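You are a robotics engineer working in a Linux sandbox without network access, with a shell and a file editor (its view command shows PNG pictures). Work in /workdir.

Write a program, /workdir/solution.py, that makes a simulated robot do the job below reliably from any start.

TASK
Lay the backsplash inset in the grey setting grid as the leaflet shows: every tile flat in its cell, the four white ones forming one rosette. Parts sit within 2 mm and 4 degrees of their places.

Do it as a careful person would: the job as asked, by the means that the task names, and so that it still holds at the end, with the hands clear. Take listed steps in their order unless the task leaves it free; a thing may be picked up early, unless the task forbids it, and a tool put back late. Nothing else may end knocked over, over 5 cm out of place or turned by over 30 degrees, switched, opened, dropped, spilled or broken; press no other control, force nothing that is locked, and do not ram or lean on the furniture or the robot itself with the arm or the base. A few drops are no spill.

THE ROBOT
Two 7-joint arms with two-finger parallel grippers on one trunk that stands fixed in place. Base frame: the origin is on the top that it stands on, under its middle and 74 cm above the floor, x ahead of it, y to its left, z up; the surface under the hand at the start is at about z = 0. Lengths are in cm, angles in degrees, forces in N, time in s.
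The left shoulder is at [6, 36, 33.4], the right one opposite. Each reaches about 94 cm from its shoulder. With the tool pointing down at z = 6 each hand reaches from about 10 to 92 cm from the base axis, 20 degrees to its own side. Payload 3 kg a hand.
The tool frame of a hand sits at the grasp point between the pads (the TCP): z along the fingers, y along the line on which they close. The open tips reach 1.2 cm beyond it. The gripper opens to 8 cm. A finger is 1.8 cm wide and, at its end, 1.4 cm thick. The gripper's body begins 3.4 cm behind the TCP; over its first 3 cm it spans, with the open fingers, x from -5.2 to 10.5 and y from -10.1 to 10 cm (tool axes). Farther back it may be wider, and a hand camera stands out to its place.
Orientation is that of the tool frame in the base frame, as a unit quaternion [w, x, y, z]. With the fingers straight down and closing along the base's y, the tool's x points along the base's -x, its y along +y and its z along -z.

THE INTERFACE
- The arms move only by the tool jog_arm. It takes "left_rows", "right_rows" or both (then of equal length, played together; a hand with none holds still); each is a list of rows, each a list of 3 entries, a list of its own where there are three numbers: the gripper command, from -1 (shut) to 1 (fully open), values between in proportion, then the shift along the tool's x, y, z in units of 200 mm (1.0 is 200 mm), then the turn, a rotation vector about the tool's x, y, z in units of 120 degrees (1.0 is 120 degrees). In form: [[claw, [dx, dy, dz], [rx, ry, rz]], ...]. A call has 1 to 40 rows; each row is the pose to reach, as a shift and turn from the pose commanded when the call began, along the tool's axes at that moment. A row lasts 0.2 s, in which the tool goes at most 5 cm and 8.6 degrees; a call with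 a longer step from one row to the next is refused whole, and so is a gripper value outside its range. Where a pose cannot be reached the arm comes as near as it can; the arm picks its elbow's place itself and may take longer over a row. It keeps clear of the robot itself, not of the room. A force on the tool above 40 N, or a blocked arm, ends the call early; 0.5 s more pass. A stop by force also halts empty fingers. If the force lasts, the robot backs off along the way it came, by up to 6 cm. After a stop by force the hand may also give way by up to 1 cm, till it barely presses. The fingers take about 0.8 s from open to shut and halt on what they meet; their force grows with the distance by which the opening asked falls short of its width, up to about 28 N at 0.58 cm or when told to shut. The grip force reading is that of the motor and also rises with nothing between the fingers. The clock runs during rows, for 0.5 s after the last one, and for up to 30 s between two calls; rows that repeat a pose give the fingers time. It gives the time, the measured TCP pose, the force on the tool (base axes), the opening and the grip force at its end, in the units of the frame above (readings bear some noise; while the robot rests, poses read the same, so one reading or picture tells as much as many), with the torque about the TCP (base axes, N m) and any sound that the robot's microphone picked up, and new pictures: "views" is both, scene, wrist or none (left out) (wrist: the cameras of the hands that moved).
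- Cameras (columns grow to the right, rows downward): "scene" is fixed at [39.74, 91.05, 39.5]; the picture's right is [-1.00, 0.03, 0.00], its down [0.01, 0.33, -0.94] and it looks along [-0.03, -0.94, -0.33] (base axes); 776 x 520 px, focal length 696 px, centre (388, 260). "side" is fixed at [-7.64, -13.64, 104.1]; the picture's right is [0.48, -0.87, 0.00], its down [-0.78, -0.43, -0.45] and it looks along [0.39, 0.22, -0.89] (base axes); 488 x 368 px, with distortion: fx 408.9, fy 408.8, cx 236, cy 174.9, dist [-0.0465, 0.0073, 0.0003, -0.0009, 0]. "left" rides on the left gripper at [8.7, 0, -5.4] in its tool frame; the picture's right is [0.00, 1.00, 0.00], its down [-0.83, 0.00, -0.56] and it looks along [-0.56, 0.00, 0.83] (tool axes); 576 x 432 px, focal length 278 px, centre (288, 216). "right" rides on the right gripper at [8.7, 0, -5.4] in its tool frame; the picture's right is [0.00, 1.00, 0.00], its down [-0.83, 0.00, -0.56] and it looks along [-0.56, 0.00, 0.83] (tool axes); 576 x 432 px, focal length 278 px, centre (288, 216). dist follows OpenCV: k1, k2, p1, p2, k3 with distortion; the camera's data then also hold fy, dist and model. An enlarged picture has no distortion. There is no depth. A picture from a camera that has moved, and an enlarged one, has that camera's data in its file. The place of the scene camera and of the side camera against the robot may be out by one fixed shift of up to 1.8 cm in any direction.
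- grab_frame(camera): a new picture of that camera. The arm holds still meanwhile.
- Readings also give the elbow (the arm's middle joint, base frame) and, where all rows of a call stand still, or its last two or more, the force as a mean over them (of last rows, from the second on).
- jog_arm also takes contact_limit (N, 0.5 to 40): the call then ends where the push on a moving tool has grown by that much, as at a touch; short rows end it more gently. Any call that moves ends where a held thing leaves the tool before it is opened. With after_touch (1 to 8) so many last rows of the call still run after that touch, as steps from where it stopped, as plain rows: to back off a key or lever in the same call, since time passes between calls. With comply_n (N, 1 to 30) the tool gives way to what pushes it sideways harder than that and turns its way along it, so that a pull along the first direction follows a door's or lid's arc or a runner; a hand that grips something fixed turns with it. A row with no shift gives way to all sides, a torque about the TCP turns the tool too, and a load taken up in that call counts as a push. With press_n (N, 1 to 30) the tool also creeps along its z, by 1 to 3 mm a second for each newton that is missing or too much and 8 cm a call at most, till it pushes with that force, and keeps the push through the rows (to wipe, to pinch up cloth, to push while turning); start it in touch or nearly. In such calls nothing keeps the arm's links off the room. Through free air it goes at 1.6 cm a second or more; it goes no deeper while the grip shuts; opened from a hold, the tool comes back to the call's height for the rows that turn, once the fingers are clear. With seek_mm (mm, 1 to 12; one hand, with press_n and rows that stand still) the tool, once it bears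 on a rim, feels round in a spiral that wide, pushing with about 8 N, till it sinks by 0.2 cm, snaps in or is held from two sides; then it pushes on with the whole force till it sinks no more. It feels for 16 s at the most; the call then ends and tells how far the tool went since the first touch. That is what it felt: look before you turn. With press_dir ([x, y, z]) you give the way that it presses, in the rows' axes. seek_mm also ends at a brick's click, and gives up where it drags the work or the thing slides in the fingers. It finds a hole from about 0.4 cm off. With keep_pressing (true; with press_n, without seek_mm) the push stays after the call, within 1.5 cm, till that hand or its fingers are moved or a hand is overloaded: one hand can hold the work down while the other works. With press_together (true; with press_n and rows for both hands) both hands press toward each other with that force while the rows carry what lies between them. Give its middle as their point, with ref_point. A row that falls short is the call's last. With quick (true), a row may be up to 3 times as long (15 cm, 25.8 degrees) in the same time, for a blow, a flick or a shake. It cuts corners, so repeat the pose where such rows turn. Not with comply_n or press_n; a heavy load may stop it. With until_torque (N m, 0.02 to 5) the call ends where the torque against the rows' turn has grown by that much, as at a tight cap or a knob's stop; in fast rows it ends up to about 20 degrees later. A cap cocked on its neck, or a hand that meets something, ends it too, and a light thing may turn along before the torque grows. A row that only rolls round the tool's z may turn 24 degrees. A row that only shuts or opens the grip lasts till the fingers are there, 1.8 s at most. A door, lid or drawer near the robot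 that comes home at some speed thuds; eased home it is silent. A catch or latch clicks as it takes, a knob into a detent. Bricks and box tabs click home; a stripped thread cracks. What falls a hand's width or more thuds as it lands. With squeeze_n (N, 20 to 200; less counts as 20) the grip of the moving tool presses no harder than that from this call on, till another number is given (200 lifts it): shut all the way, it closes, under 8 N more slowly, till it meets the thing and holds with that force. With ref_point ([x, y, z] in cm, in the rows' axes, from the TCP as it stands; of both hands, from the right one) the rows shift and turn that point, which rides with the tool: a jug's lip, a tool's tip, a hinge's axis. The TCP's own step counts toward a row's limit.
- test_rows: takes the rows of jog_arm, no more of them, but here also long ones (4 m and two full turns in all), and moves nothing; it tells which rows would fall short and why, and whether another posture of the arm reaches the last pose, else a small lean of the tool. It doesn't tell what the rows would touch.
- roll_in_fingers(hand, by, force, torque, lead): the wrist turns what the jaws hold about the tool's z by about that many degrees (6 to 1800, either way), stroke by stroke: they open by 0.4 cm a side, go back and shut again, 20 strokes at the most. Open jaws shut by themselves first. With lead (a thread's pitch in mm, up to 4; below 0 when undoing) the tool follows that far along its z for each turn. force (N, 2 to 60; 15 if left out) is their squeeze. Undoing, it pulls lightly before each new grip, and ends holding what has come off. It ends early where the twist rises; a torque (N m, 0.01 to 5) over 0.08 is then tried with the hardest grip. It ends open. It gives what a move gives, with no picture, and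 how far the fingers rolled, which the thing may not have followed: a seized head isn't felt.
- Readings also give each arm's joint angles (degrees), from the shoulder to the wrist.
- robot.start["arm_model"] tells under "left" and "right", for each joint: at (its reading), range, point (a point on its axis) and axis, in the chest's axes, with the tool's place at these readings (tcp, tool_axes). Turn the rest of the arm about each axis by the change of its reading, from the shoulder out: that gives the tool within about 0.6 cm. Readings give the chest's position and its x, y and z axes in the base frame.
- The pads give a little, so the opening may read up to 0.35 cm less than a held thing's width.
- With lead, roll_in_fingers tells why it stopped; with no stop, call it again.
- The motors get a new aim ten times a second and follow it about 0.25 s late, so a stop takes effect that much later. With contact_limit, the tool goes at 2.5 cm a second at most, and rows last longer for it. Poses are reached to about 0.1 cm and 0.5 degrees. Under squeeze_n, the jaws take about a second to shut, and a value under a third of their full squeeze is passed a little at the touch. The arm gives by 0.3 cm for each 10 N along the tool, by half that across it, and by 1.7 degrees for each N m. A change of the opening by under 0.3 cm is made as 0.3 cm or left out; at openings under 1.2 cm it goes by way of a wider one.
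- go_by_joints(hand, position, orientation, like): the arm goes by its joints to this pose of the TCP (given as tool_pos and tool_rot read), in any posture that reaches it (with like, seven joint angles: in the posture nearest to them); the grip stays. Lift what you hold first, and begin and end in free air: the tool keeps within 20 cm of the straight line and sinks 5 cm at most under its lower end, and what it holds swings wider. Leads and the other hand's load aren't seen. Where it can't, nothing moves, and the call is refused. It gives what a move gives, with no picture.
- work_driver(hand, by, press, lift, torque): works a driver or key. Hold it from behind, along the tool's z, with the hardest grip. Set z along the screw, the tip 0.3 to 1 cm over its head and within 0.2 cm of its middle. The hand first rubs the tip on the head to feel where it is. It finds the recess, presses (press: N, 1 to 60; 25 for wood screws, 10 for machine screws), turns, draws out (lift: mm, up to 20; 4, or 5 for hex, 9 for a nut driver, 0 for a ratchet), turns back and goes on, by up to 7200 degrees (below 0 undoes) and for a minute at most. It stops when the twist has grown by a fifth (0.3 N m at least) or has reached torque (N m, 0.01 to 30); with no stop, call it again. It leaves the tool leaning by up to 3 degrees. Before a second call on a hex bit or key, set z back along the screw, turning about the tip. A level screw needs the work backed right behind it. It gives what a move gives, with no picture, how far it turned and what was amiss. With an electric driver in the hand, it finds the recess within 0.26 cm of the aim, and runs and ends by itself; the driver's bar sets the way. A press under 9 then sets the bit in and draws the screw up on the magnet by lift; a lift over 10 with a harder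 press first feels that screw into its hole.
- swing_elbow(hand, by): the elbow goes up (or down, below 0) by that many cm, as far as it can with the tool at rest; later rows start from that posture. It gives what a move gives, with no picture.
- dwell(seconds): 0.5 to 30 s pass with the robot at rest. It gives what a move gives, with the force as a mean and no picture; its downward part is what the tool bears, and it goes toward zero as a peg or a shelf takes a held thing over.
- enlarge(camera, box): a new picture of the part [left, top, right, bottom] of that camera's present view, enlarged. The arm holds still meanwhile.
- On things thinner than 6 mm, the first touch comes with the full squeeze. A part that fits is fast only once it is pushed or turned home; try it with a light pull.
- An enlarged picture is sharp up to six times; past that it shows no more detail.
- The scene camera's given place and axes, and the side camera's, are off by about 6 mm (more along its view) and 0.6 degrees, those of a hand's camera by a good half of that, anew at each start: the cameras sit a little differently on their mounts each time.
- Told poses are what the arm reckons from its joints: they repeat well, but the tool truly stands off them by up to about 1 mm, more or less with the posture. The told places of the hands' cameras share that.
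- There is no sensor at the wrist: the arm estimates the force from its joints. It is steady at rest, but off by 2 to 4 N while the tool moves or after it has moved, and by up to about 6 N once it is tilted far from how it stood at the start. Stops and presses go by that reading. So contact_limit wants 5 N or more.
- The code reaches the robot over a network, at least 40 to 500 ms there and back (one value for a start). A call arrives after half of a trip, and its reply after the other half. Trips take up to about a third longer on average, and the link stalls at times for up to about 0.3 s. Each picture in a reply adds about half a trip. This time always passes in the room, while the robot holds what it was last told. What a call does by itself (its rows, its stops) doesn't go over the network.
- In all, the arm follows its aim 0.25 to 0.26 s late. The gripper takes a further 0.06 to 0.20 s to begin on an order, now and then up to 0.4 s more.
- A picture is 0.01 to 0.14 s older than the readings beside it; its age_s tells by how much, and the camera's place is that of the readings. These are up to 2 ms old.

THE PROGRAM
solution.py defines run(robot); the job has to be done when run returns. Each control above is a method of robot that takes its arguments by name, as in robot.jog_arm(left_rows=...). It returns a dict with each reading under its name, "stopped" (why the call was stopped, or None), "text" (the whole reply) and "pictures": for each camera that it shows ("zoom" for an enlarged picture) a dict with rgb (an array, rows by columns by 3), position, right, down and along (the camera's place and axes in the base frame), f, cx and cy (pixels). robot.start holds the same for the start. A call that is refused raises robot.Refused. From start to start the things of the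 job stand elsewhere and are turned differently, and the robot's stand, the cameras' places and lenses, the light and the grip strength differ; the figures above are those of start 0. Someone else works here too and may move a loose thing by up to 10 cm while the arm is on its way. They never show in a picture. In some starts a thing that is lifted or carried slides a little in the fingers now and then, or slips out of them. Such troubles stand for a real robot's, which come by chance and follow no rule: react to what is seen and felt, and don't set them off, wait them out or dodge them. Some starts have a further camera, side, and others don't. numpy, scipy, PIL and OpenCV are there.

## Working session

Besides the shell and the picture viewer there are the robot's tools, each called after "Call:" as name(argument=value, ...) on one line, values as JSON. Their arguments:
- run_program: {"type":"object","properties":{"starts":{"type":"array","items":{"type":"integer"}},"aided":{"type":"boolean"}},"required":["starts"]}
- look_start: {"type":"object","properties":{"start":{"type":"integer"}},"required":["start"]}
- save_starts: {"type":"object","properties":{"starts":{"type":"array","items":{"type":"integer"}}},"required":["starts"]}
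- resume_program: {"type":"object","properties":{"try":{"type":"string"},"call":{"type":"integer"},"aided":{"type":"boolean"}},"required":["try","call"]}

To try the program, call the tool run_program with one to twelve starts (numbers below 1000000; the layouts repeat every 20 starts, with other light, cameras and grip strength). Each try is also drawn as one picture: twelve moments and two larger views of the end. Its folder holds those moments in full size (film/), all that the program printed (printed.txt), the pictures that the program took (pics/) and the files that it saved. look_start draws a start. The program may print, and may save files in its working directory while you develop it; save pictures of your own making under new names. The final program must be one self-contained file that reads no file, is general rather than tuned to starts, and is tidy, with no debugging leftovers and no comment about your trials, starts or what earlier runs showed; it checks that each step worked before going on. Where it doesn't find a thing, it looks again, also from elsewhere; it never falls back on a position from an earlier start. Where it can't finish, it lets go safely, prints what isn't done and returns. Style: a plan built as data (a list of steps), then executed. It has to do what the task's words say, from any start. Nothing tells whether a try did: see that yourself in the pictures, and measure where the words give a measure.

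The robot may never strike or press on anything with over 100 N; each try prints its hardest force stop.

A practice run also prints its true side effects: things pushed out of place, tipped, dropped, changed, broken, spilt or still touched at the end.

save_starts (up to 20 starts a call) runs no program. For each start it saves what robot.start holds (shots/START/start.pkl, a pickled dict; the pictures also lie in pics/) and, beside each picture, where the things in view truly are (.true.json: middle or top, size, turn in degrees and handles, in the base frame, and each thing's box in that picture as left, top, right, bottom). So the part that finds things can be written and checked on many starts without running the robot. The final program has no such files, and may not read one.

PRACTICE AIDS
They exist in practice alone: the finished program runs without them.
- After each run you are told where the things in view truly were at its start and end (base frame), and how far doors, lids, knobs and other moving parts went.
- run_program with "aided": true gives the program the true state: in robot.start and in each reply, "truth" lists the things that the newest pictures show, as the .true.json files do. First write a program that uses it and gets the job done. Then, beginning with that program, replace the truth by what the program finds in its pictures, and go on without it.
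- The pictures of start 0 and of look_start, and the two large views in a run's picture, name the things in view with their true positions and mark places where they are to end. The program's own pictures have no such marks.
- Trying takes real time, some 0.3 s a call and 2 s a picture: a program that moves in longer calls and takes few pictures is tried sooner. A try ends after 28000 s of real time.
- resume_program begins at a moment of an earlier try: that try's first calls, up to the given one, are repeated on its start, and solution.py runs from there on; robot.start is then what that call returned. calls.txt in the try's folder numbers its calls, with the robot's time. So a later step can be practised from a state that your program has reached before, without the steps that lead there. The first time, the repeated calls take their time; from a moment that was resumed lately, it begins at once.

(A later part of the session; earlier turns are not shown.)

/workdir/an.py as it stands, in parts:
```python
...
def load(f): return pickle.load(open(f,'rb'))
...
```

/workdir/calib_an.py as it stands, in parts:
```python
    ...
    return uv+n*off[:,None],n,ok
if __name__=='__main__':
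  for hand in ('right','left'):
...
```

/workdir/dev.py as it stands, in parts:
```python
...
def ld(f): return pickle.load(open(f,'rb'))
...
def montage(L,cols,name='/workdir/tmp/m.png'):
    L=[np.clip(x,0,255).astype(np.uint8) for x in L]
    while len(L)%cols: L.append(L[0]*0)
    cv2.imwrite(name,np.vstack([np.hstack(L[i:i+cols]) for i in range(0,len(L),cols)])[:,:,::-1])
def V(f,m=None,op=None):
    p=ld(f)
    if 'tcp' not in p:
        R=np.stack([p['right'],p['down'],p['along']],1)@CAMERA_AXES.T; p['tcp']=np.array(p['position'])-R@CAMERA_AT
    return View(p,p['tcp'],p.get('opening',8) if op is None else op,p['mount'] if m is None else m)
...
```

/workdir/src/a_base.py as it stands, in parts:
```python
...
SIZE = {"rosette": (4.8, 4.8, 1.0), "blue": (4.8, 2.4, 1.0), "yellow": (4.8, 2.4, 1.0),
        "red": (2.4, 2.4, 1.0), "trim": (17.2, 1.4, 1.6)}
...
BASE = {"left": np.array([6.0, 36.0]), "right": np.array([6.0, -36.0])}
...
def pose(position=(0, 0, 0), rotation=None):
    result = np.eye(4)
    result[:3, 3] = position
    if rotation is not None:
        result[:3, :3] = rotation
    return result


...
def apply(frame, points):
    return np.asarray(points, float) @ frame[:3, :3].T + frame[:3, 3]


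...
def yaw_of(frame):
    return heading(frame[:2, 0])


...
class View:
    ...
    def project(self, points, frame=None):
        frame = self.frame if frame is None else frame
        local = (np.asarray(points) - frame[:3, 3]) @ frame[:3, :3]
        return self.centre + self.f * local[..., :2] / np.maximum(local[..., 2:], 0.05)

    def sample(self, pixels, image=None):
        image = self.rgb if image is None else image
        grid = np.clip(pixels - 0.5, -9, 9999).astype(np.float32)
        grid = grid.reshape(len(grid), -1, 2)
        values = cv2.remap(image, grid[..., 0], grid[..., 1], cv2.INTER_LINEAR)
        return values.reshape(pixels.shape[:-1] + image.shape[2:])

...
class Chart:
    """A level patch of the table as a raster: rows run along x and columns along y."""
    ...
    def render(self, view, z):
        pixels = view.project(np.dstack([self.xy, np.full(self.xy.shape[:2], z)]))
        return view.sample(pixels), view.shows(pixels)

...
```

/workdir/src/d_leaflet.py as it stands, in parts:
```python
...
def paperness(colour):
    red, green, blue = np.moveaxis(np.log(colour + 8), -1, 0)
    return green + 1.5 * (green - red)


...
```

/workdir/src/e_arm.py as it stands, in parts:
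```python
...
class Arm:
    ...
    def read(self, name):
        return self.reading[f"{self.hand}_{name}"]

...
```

```bash
cd /workdir; cat mont.py t_cal.py; ls runs; ls start0/pics; python3 -c "
import json
t=json.load(open('shots/0/pics/000_scene.true.json'))
print(t.keys())
for x in t['things']: print(x)
"; cat runs/016_start0/calls.txt | head -30
```

```text
import sys,cv2,numpy as np
out,cols=sys.argv[1],int(sys.argv[2]); names=sys.argv[3:]
L=[]
for n in names:
    im=cv2.imread(n); im=cv2.resize(im,(576,432),interpolation=cv2.INTER_AREA) if im.shape[:2]!=(432,576) else im
    cv2.putText(im,n.split('/')[-1][:-4],(4,16),0,0.55,(0,255,255),1); L.append(im)
while len(L)%cols: L.append(L[0]*0)
cv2.imwrite(out,np.vstack([np.hstack(L[i:i+cols]) for i in range(0,len(L),cols)]))
exec(open('dev.py').read())
out={}; R=[]
for i in range(20):
  for h in ('right','left'):
    m=np.zeros(6); vs=[V(f'data/{i}/{h}_top.pkl',m)]
    g=spot_grid(vs[0])
    g,m,q=calibrate(vs,g,m)
    vs+=[V(f'data/{i}/{h}_{k}.pkl',m) for k in sys.argv[1:]]
    g,m,q=calibrate(vs,g,m)
    out[i,h]=(g,m); R.append(np.r_[g[:2,3],yaw_of(g),q,m])
R=np.array(R); print(R.mean(0),R.std(0),R[:,3].min(),np.abs(R[:,2]).max())
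pickle.dump(out,open('tmp/cal.pkl','wb'))
002_start1
003_start4
004_start4
005_start4
006_start4
007_start0
007_start1
007_start2
007_start3
008_start10
008_start11
008_start4
008_start5
008_start6
008_start7
008_start8
008_start9
009_start12
009_start13
009_start14
009_start15
009_start16
009_start17
009_start18
009_start19
010_start0
011_start0
012_start0
013_start0
014_start0
015_start0
016_start0
000_left.json
000_left.png
000_right.json
000_right.png
000_scene.json
000_scene.png
000_side.json
000_side.png
dict_keys(['time_s', 'things'])
{'name': 'rosette tile', 'centre': [13.4, 12.2, 0.5], 'size': [4.8, 4.8, 1.0], 'yaw': 34.0, 'tilt': 0, 'foot_top_z': [0.0, 1.0], 'box': [543, 320, 598, 350]}
{'name': 'blue border tile', 'centre': [21.7, -12.2, 0.5], 'size': [4.8, 2.4, 1.0], 'yaw': -1.0, 'tilt': 0, 'foot_top_z': [0.0, 1.0], 'box': [461, 262, 493, 273]}
{'name': 'yellow border tile', 'centre': [12.0, -11.2, 0.5], 'size': [4.8, 2.4, 1.0], 'yaw': 27.0, 'tilt': 0, 'foot_top_z': [0.0, 1.0], 'box': [522, 262, 555, 277]}
{'name': 'red corner tile', 'centre': [17.1, 38.7, 0.5], 'size': [2.4, 2.4, 1.0], 'yaw': -94.0, 'tilt': 0, 'foot_top_z': [0.0, 1.0], 'box': [594, 451, 628, 476]}
{'name': 'green pencil trim', 'centre': [42.8, 31.3, 0.8], 'size': [17.2, 1.4, 1.6], 'yaw': -91.0, 'tilt': 0, 'foot_top_z': [0.0, 1.6], 'box': [314, 369, 342, 480]}
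{'name': 'rosette tile', 'centre': [10.8, 23.6, 0.5], 'size': [4.8, 4.8, 1.0], 'yaw': -86.0, 'tilt': 0, 'foot_top_z': [0.0, 1.0], 'box': [593, 365, 653, 395]}
{'name': 'blue border tile', 'centre': [24.4, -23.9, 0.5], 'size': [4.8, 2.4, 1.0], 'yaw': -23.0, 'tilt': 0, 'foot_top_z': [0.0, 1.0], 'box': [436, 238, 466, 250]}
{'name': 'yellow border tile', 'centre': [14.8, -26.0, 0.5], 'size': [4.8, 2.4, 1.0], 'yaw': 19.0, 'tilt': 0, 'foot_top_z': [0.0, 1.0], 'box': [488, 235, 518, 246]}
{'name': 'red corner tile', 'centre': [20.8, 23.6, 0.5], 'size': [2.4, 2.4, 1.0], 'yaw': -77.0, 'tilt': 0, 'foot_top_z': [0.0, 1.0], 'box': [518, 370, 547, 390]}
{'name': 'green pencil trim', 'centre': [52.5, 23.7, 0.8], 'size': [17.2, 1.4, 1.6], 'yaw': -67.0, 'tilt': 0, 'foot_top_z': [0.0, 1.6], 'box': [221, 341, 271, 429]}
{'name': 'rosette tile', 'centre': [29.6, 22.3, 0.5], 'size': [4.8, 4.8, 1.0], 'yaw': 157.0, 'tilt': 0, 'foot_top_z': [0.0, 1.0], 'box': [425, 358, 478, 393]}
{'name': 'blue border tile', 'centre': [33.3, -18.1, 0.5], 'size': [4.8, 2.4, 1.0], 'yaw': -1.0, 'tilt': 0, 'foot_top_z': [0.0, 1.0], 'box': [387, 250, 416, 260]}
{'name': 'yellow border tile', 'centre': [29.0, -12.0, 0.5], 'size': [4.8, 2.4, 1.0], 'yaw': 13.0, 'tilt': 0, 'foot_top_z': [0.0, 1.0], 'box': [414, 261, 447, 273]}
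{'name': 'red corner tile', 'centre': [38.4, 30.1, 0.5], 'size': [2.4, 2.4, 1.0], 'yaw': -67.0, 'tilt': 0, 'foot_top_z': [0.0, 1.0], 'box': [358, 402, 389, 426]}
{'name': 'green pencil trim', 'centre': [40.8, -20.5, 0.8], 'size': [17.2, 1.4, 1.6], 'yaw': -89.0, 'tilt': 0, 'foot_top_z': [0.0, 1.6], 'box': [352, 229, 361, 271]}
{'name': 'rosette tile', 'centre': [22.7, 30.6, 0.5], 'size': [4.8, 4.8, 1.0], 'yaw': -106.0, 'tilt': 0, 'foot_top_z': [0.0, 1.0], 'box': [503, 396, 555, 435]}
1 1.1 s jog_arm
2 2.1 s jog_arm
3 4.0 s jog_arm
4 6.2 s jog_arm
5 6.4 s grab_frame
6 9.1 s jog_arm
7 9.2 s grab_frame
8 10.6 s jog_arm
9 10.7 s grab_frame
10 13.9 s jog_arm
11 14.0 s grab_frame
12 15.5 s jog_arm
13 15.6 s grab_frame
14 19.1 s jog_arm
15 19.3 s grab_frame
16 21.1 s jog_arm
17 26.3 s jog_arm
18 26.5 s grab_frame
19 26.7 s enlarge
20 30.2 s jog_arm
21 30.4 s grab_frame
22 31.5 s jog_arm
23 33.0 s jog_arm
24 33.1 s grab_frame
25 34.9 s jog_arm
26 35.0 s grab_frame
27 35.3 s enlarge
28 36.6 s jog_arm
29 36.8 s grab_frame
30 38.5 s jog_arm
```

View /workdir/start0/pics/000_side.png

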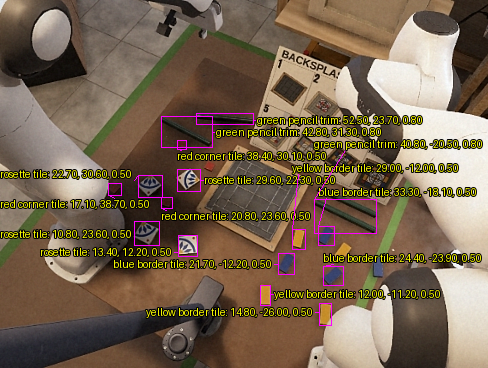

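View /workdir/start0/pics/000_scene.png

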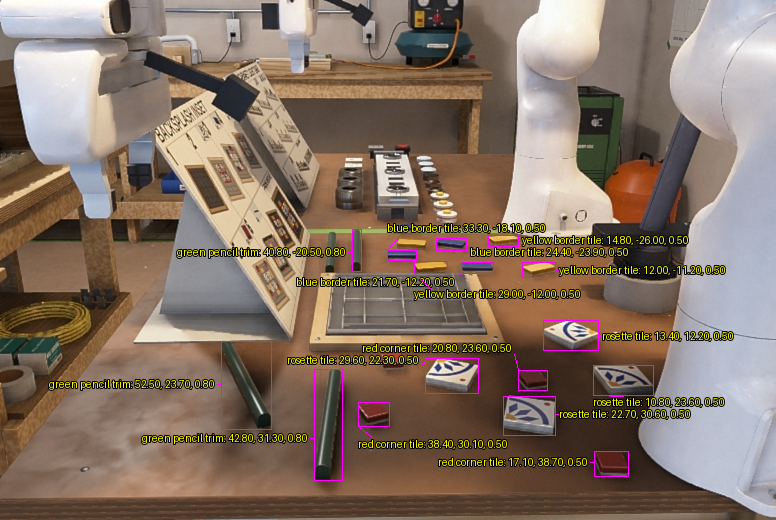

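```bash
cd /workdir && cat > t_leafpat.py <<'E'
exec(open('dev.py').read())
cal=ld('tmp/cal.pkl'); lay=ld('tmp/layouts.pkl')
L=[]
for i in range(20):
    v=V(f'data/{i}/right_leaf.pkl',cal[i,'right'][1]); leaf=lay[i][1]
    a=np.linspace(22,-22,480); s=np.linspace(31,0,330)
    S,A=np.meshgrid(s,a,indexing='ij')
    P=apply(leaf,np.stack([0.5+S*0.5,A,S*0.866],-1))
    L.append(v.sample(v.project(P)))
montage(L,4)
E
python3 t_leafpat.py
```

```text
(no output)
```

View /workdir/tmp/m.png

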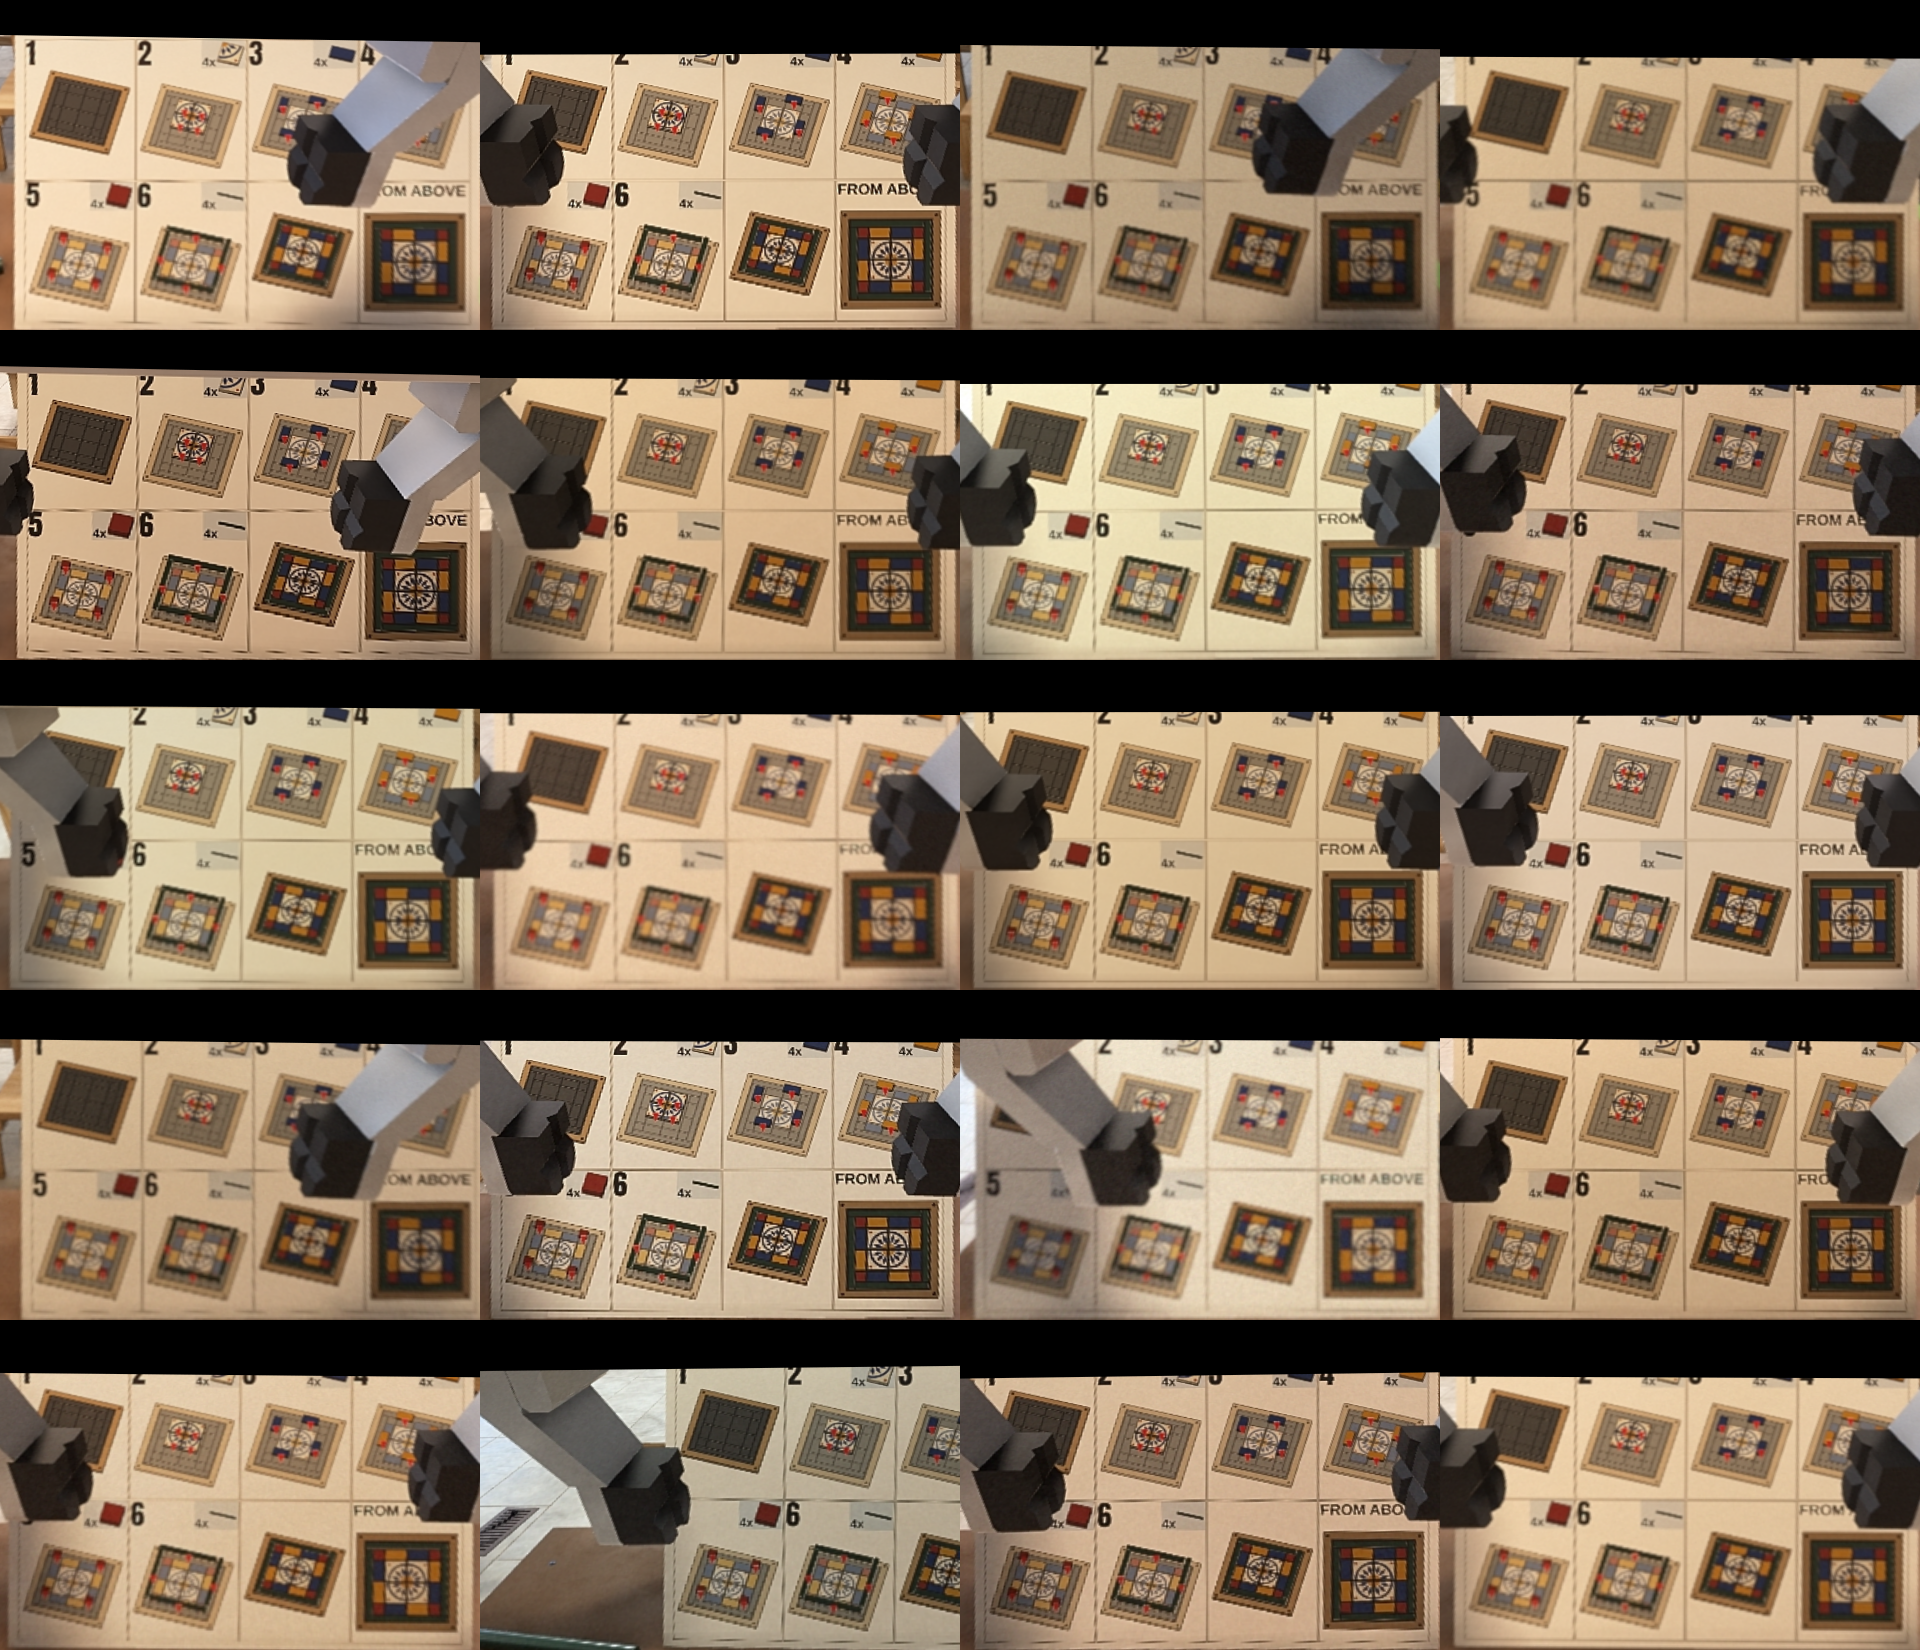

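```bash
cd /workdir && cat t_leaf.py; python3 - <<'E'
exec(open('dev.py').read())
cal=ld('tmp/cal.pkl'); lay=ld('tmp/layouts.pkl')
for i in range(20): print(i,lay[i][1][:2,3],round(yaw_of(lay[i][1]),1))
i=17
views=[V(f'data/{i}/right_leaf.pkl',cal[i,'right'][1]),V(f'data/{i}/right_top.pkl',cal[i,'right'][1]),V(f'data/{i}/left_top.pkl',cal[i,'left'][1])]
chart = Chart((56, 0), np.array((16, 50)), 0.2)
R=[chart.render(v,0) for v in views]
L=[cv2.resize((c*s[...,None])[::-1,::-1],None,fx=2,fy=2) for c,s in R]
count = sum(shown.astype(int) for _, shown in R)
paper = sum(paperness(colour) * shown for colour, shown in R) / np.maximum(count, 1)
L.append(cv2.resize(np.dstack([(paper-4)*150]*3)[::-1,::-1],None,fx=2,fy=2))
montage(L,1)
E
```

```text
exec(open('dev.py').read())
cal=ld('tmp/cal.pkl'); L=[]; out={}
for i in range(20):
    vs=[V(f'data/{i}/{h}_{n}.pkl',cal[i,h][1]) for h in SIDE for n in ('leaf','top','trim','side')]
    t=time.time(); F=spot_leaflet([vs[0],vs[2],vs[6]]); t=time.time()-t; out[i]=F
    def lines(x):
        f=F@flat_pose(x[0],x[1],x[5],x[2]); w=x[3]/2; up=np.array([np.cos(np.radians(x[4])),0,np.sin(np.radians(x[4]))])
        return along_lines([apply(f,l) for l in ([(0,-w,0),(0,w,0)],[(0,w,0),np.r_[0,w,0]+up*20],[(0,-w,0),np.r_[0,-w,0]+up*20])],99,30)
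    x=np.array([0,0,0,42.3,55,0.1])
    for reach in (8,4,2):
        P,W=lines(x); M=[]
        for v in vs:
            off=np.arange(-reach-3,reach+3,0.25); px,n,c=cross_profiles(v,P,W,off)
            e=np.abs(ndimage.gaussian_filter1d(paperness(c),3,axis=1,order=1))*7.5*(np.abs(off)<reach); at,hh=peak(e,e.argmax(1))
            ok=(hh>0.08)&v.shows(px); M.append((ok,(px+n*np.interp(at,np.arange(len(off)),off)[:,None])[ok],n[ok]))
        mis=lambda x:np.concatenate([((v.project(lines(x)[0][ok])-px)*n).sum(1) for v,(ok,px,n) in zip(vs,M)])
        x=robust_fit(mis,x,np.array([0,0,0,42.3,55,0.1]),(2,2,2,2,10,1),reach/4)
    print(i,F[:2,3],round(yaw_of(F),1),x,np.mean(np.abs(mis(x))<1).round(2),round(t,1))
pickle.dump(out,open('tmp/leaf.pkl','wb'))
0 [48.7   -7.813] 1.5
1 [51.3  4.2] 0.0
2 [49.5   -6.817] 2.0
3 [51.3 -0.8] 0.0
4 [49.901 -3.235] 4.0
5 [50.7  5.8] 0.0
6 [51.3  2.6] 0.0
7 [50.5    3.991] 1.0
8 [50.3  5.8] 0.0
9 [51.3  0.2] 0.0
10 [51.1  4.4] 0.0
11 [51.1  4.4] 0.0
12 [51.1   -7.617] 2.0
13 [50.9  4. ] 0.0
14 [51.1 14. ] 0.0
15 [51.3  1.6] 0.0
16 [50.9  5. ] 0.0
17 [51.5   15.809] -1.0
18 [51.1    6.422] -2.5
19 [51.5  2.8] 0.0
```

View /workdir/tmp/m.png

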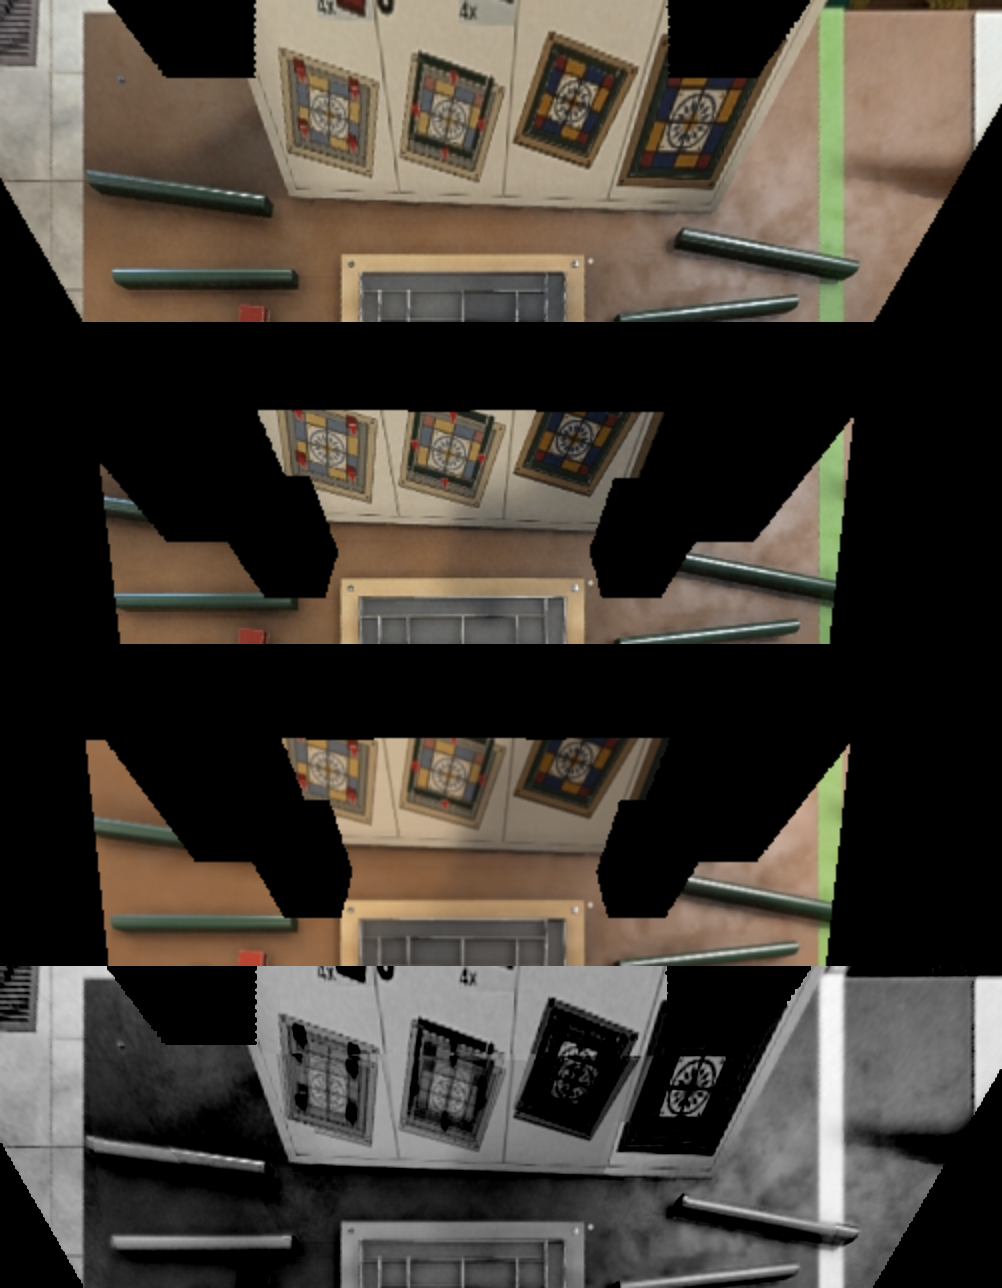

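```bash
cd /workdir && sed -i 's/return green + 1.5 \* (green - red)/return green + 1.5 * np.minimum(green - red, -0.12)/' src/d_leaflet.py && python3 t_leaf.py && python3 - <<'E'
import pickle
lay=pickle.load(open('tmp/layouts.pkl','rb')); lf=pickle.load(open('tmp/leaf.pkl','rb'))
pickle.dump({i:(g,lf[i],p) for i,(g,_,p) in lay.items()},open('tmp/layouts.pkl','wb'))
E
cat > t_draw.py <<'E'
exec(open('dev.py').read())
COL={'rosette':(255,255,255),'blue':(60,90,255),'yellow':(255,200,0),'red':(255,40,40),'trim':(0,170,60)}
def px(p,k=5): return np.stack([(48-np.asarray(p)[...,1])*k,(66-np.asarray(p)[...,0])*k],-1).astype(np.int32)
def plan_pic(grid,leaf,parts,label='',k=5):
    im=np.full((72*k,96*k,3),70,np.uint8)
    sq=lambda f,a,b:px(apply(f,[(a,b,0),(-a,b,0),(-a,-b,0),(a,-b,0)]),k)
    cv2.fillPoly(im,[sq(grid,11.7,11.7)],(150,130,100))
    cv2.fillPoly(im,[sq(leaf@pose((4,0,0)),4,21)],(200,200,180))
    for b in BASE.values():
        cv2.circle(im,tuple(px(b,k)),int(10.8*k),(120,120,120),1); cv2.ellipse(im,tuple(px(b,k)),(int(9.7*k),int(7.4*k)),0,0,360,(160,160,160),-1)
    cv2.circle(im,tuple(px((0,0),k)),5*k,(160,160,160),-1)
    for y in (41.9,-37.6): cv2.line(im,tuple(px((0,y),k)),tuple(px((70,y),k)),(0,0,0))
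    for kind,f in parts: cv2.fillPoly(im,[sq(f,SIZE[kind][0]/2,SIZE[kind][1]/2)],COL[kind])
    cv2.putText(im,label,(4,18),0,0.6,(0,255,255),2); im[:,-1]=0; im[-1]=0
    return im
if __name__=='__main__':
    lay=ld('tmp/layouts.pkl'); montage([plan_pic(*lay[i],str(i),4) for i in range(20)],5)
E
python3 t_draw.py
```

```text
0 [48.5   -7.413] 1.5 [ 0.35  -0.205 -0.138 41.085 59.177  0.269] 0.93 0.6
1 [51.3  3.8] 0.0 [ 0.189 -0.062  0.228 42.196 60.045  0.381] 0.94 0.5
2 [49.3   -6.617] 2.0 [ 0.348 -0.27  -0.039 42.048 60.284  0.4  ] 0.9 0.6
3 [51.3 -1. ] 0.0 [ 0.285  0.152 -0.152 42.127 51.02   0.136] 0.81 0.6
4 [49.901 -3.835] 4.0 [ 0.227 -0.031 -0.178 42.138 60.25   0.45 ] 0.94 0.6
5 [50.5  5.6] 0.0 [ 0.315 -0.097 -0.16  42.08  60.309  0.437] 0.98 0.5
6 [51.3  2.4] 0.0 [ 0.433  0.307  0.795 42.068 50.916  0.07 ] 0.77 0.5
7 [50.5  4. ] 0.0 [ 0.177 -0.171  0.84  42.063 59.723  0.444] 0.94 0.5
8 [50.1  5.6] 0.0 [ 0.4    0.05  -0.186 42.126 60.306  0.349] 0.91 0.5
9 [51.3 -0.2] 0.0 [ 0.246 -0.105  0.362 42.182 60.424  0.351] 0.96 0.5
10 [51.1  4. ] 0.0 [ 0.176 -0.113 -0.026 42.193 59.778  0.404] 0.93 0.5
11 [51.1  3.8] 0.0 [ 0.137  0.048  0.075 42.193 59.304  0.424] 0.93 0.5
12 [51.1   -7.617] 2.0 [ 0.314 -0.444  0.057 41.028 59.453  0.266] 0.9 0.5
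13 [50.9  3.8] 0.0 [ 0.309  0.011 -0.033 42.165 59.783  0.372] 0.94 0.5
14 [51.1 13.4] 0.0 [ 0.112 -0.175  0.273 42.037 59.439  0.566] 0.94 0.5
15 [51.5  1.4] 0.0 [ 0.391  0.315  0.058 42.107 52.635 -0.06 ] 0.79 0.5
16 [50.7  5.2] 0.0 [ 0.281 -0.094 -0.637 42.063 59.777  0.438] 0.92 0.5
17 [51.1    0.017] -2.0 [ 0.298  0.313 -0.085 42.142 50.171  0.235] 0.82 0.5
18 [50.9    5.622] -2.5 [ 0.242  0.096  0.094 42.107 59.275  0.477] 0.98 0.5
19 [51.5  2.4] 0.0 [ 0.253 -0.04  -0.558 42.152 60.367  0.393] 0.94 0.5
```

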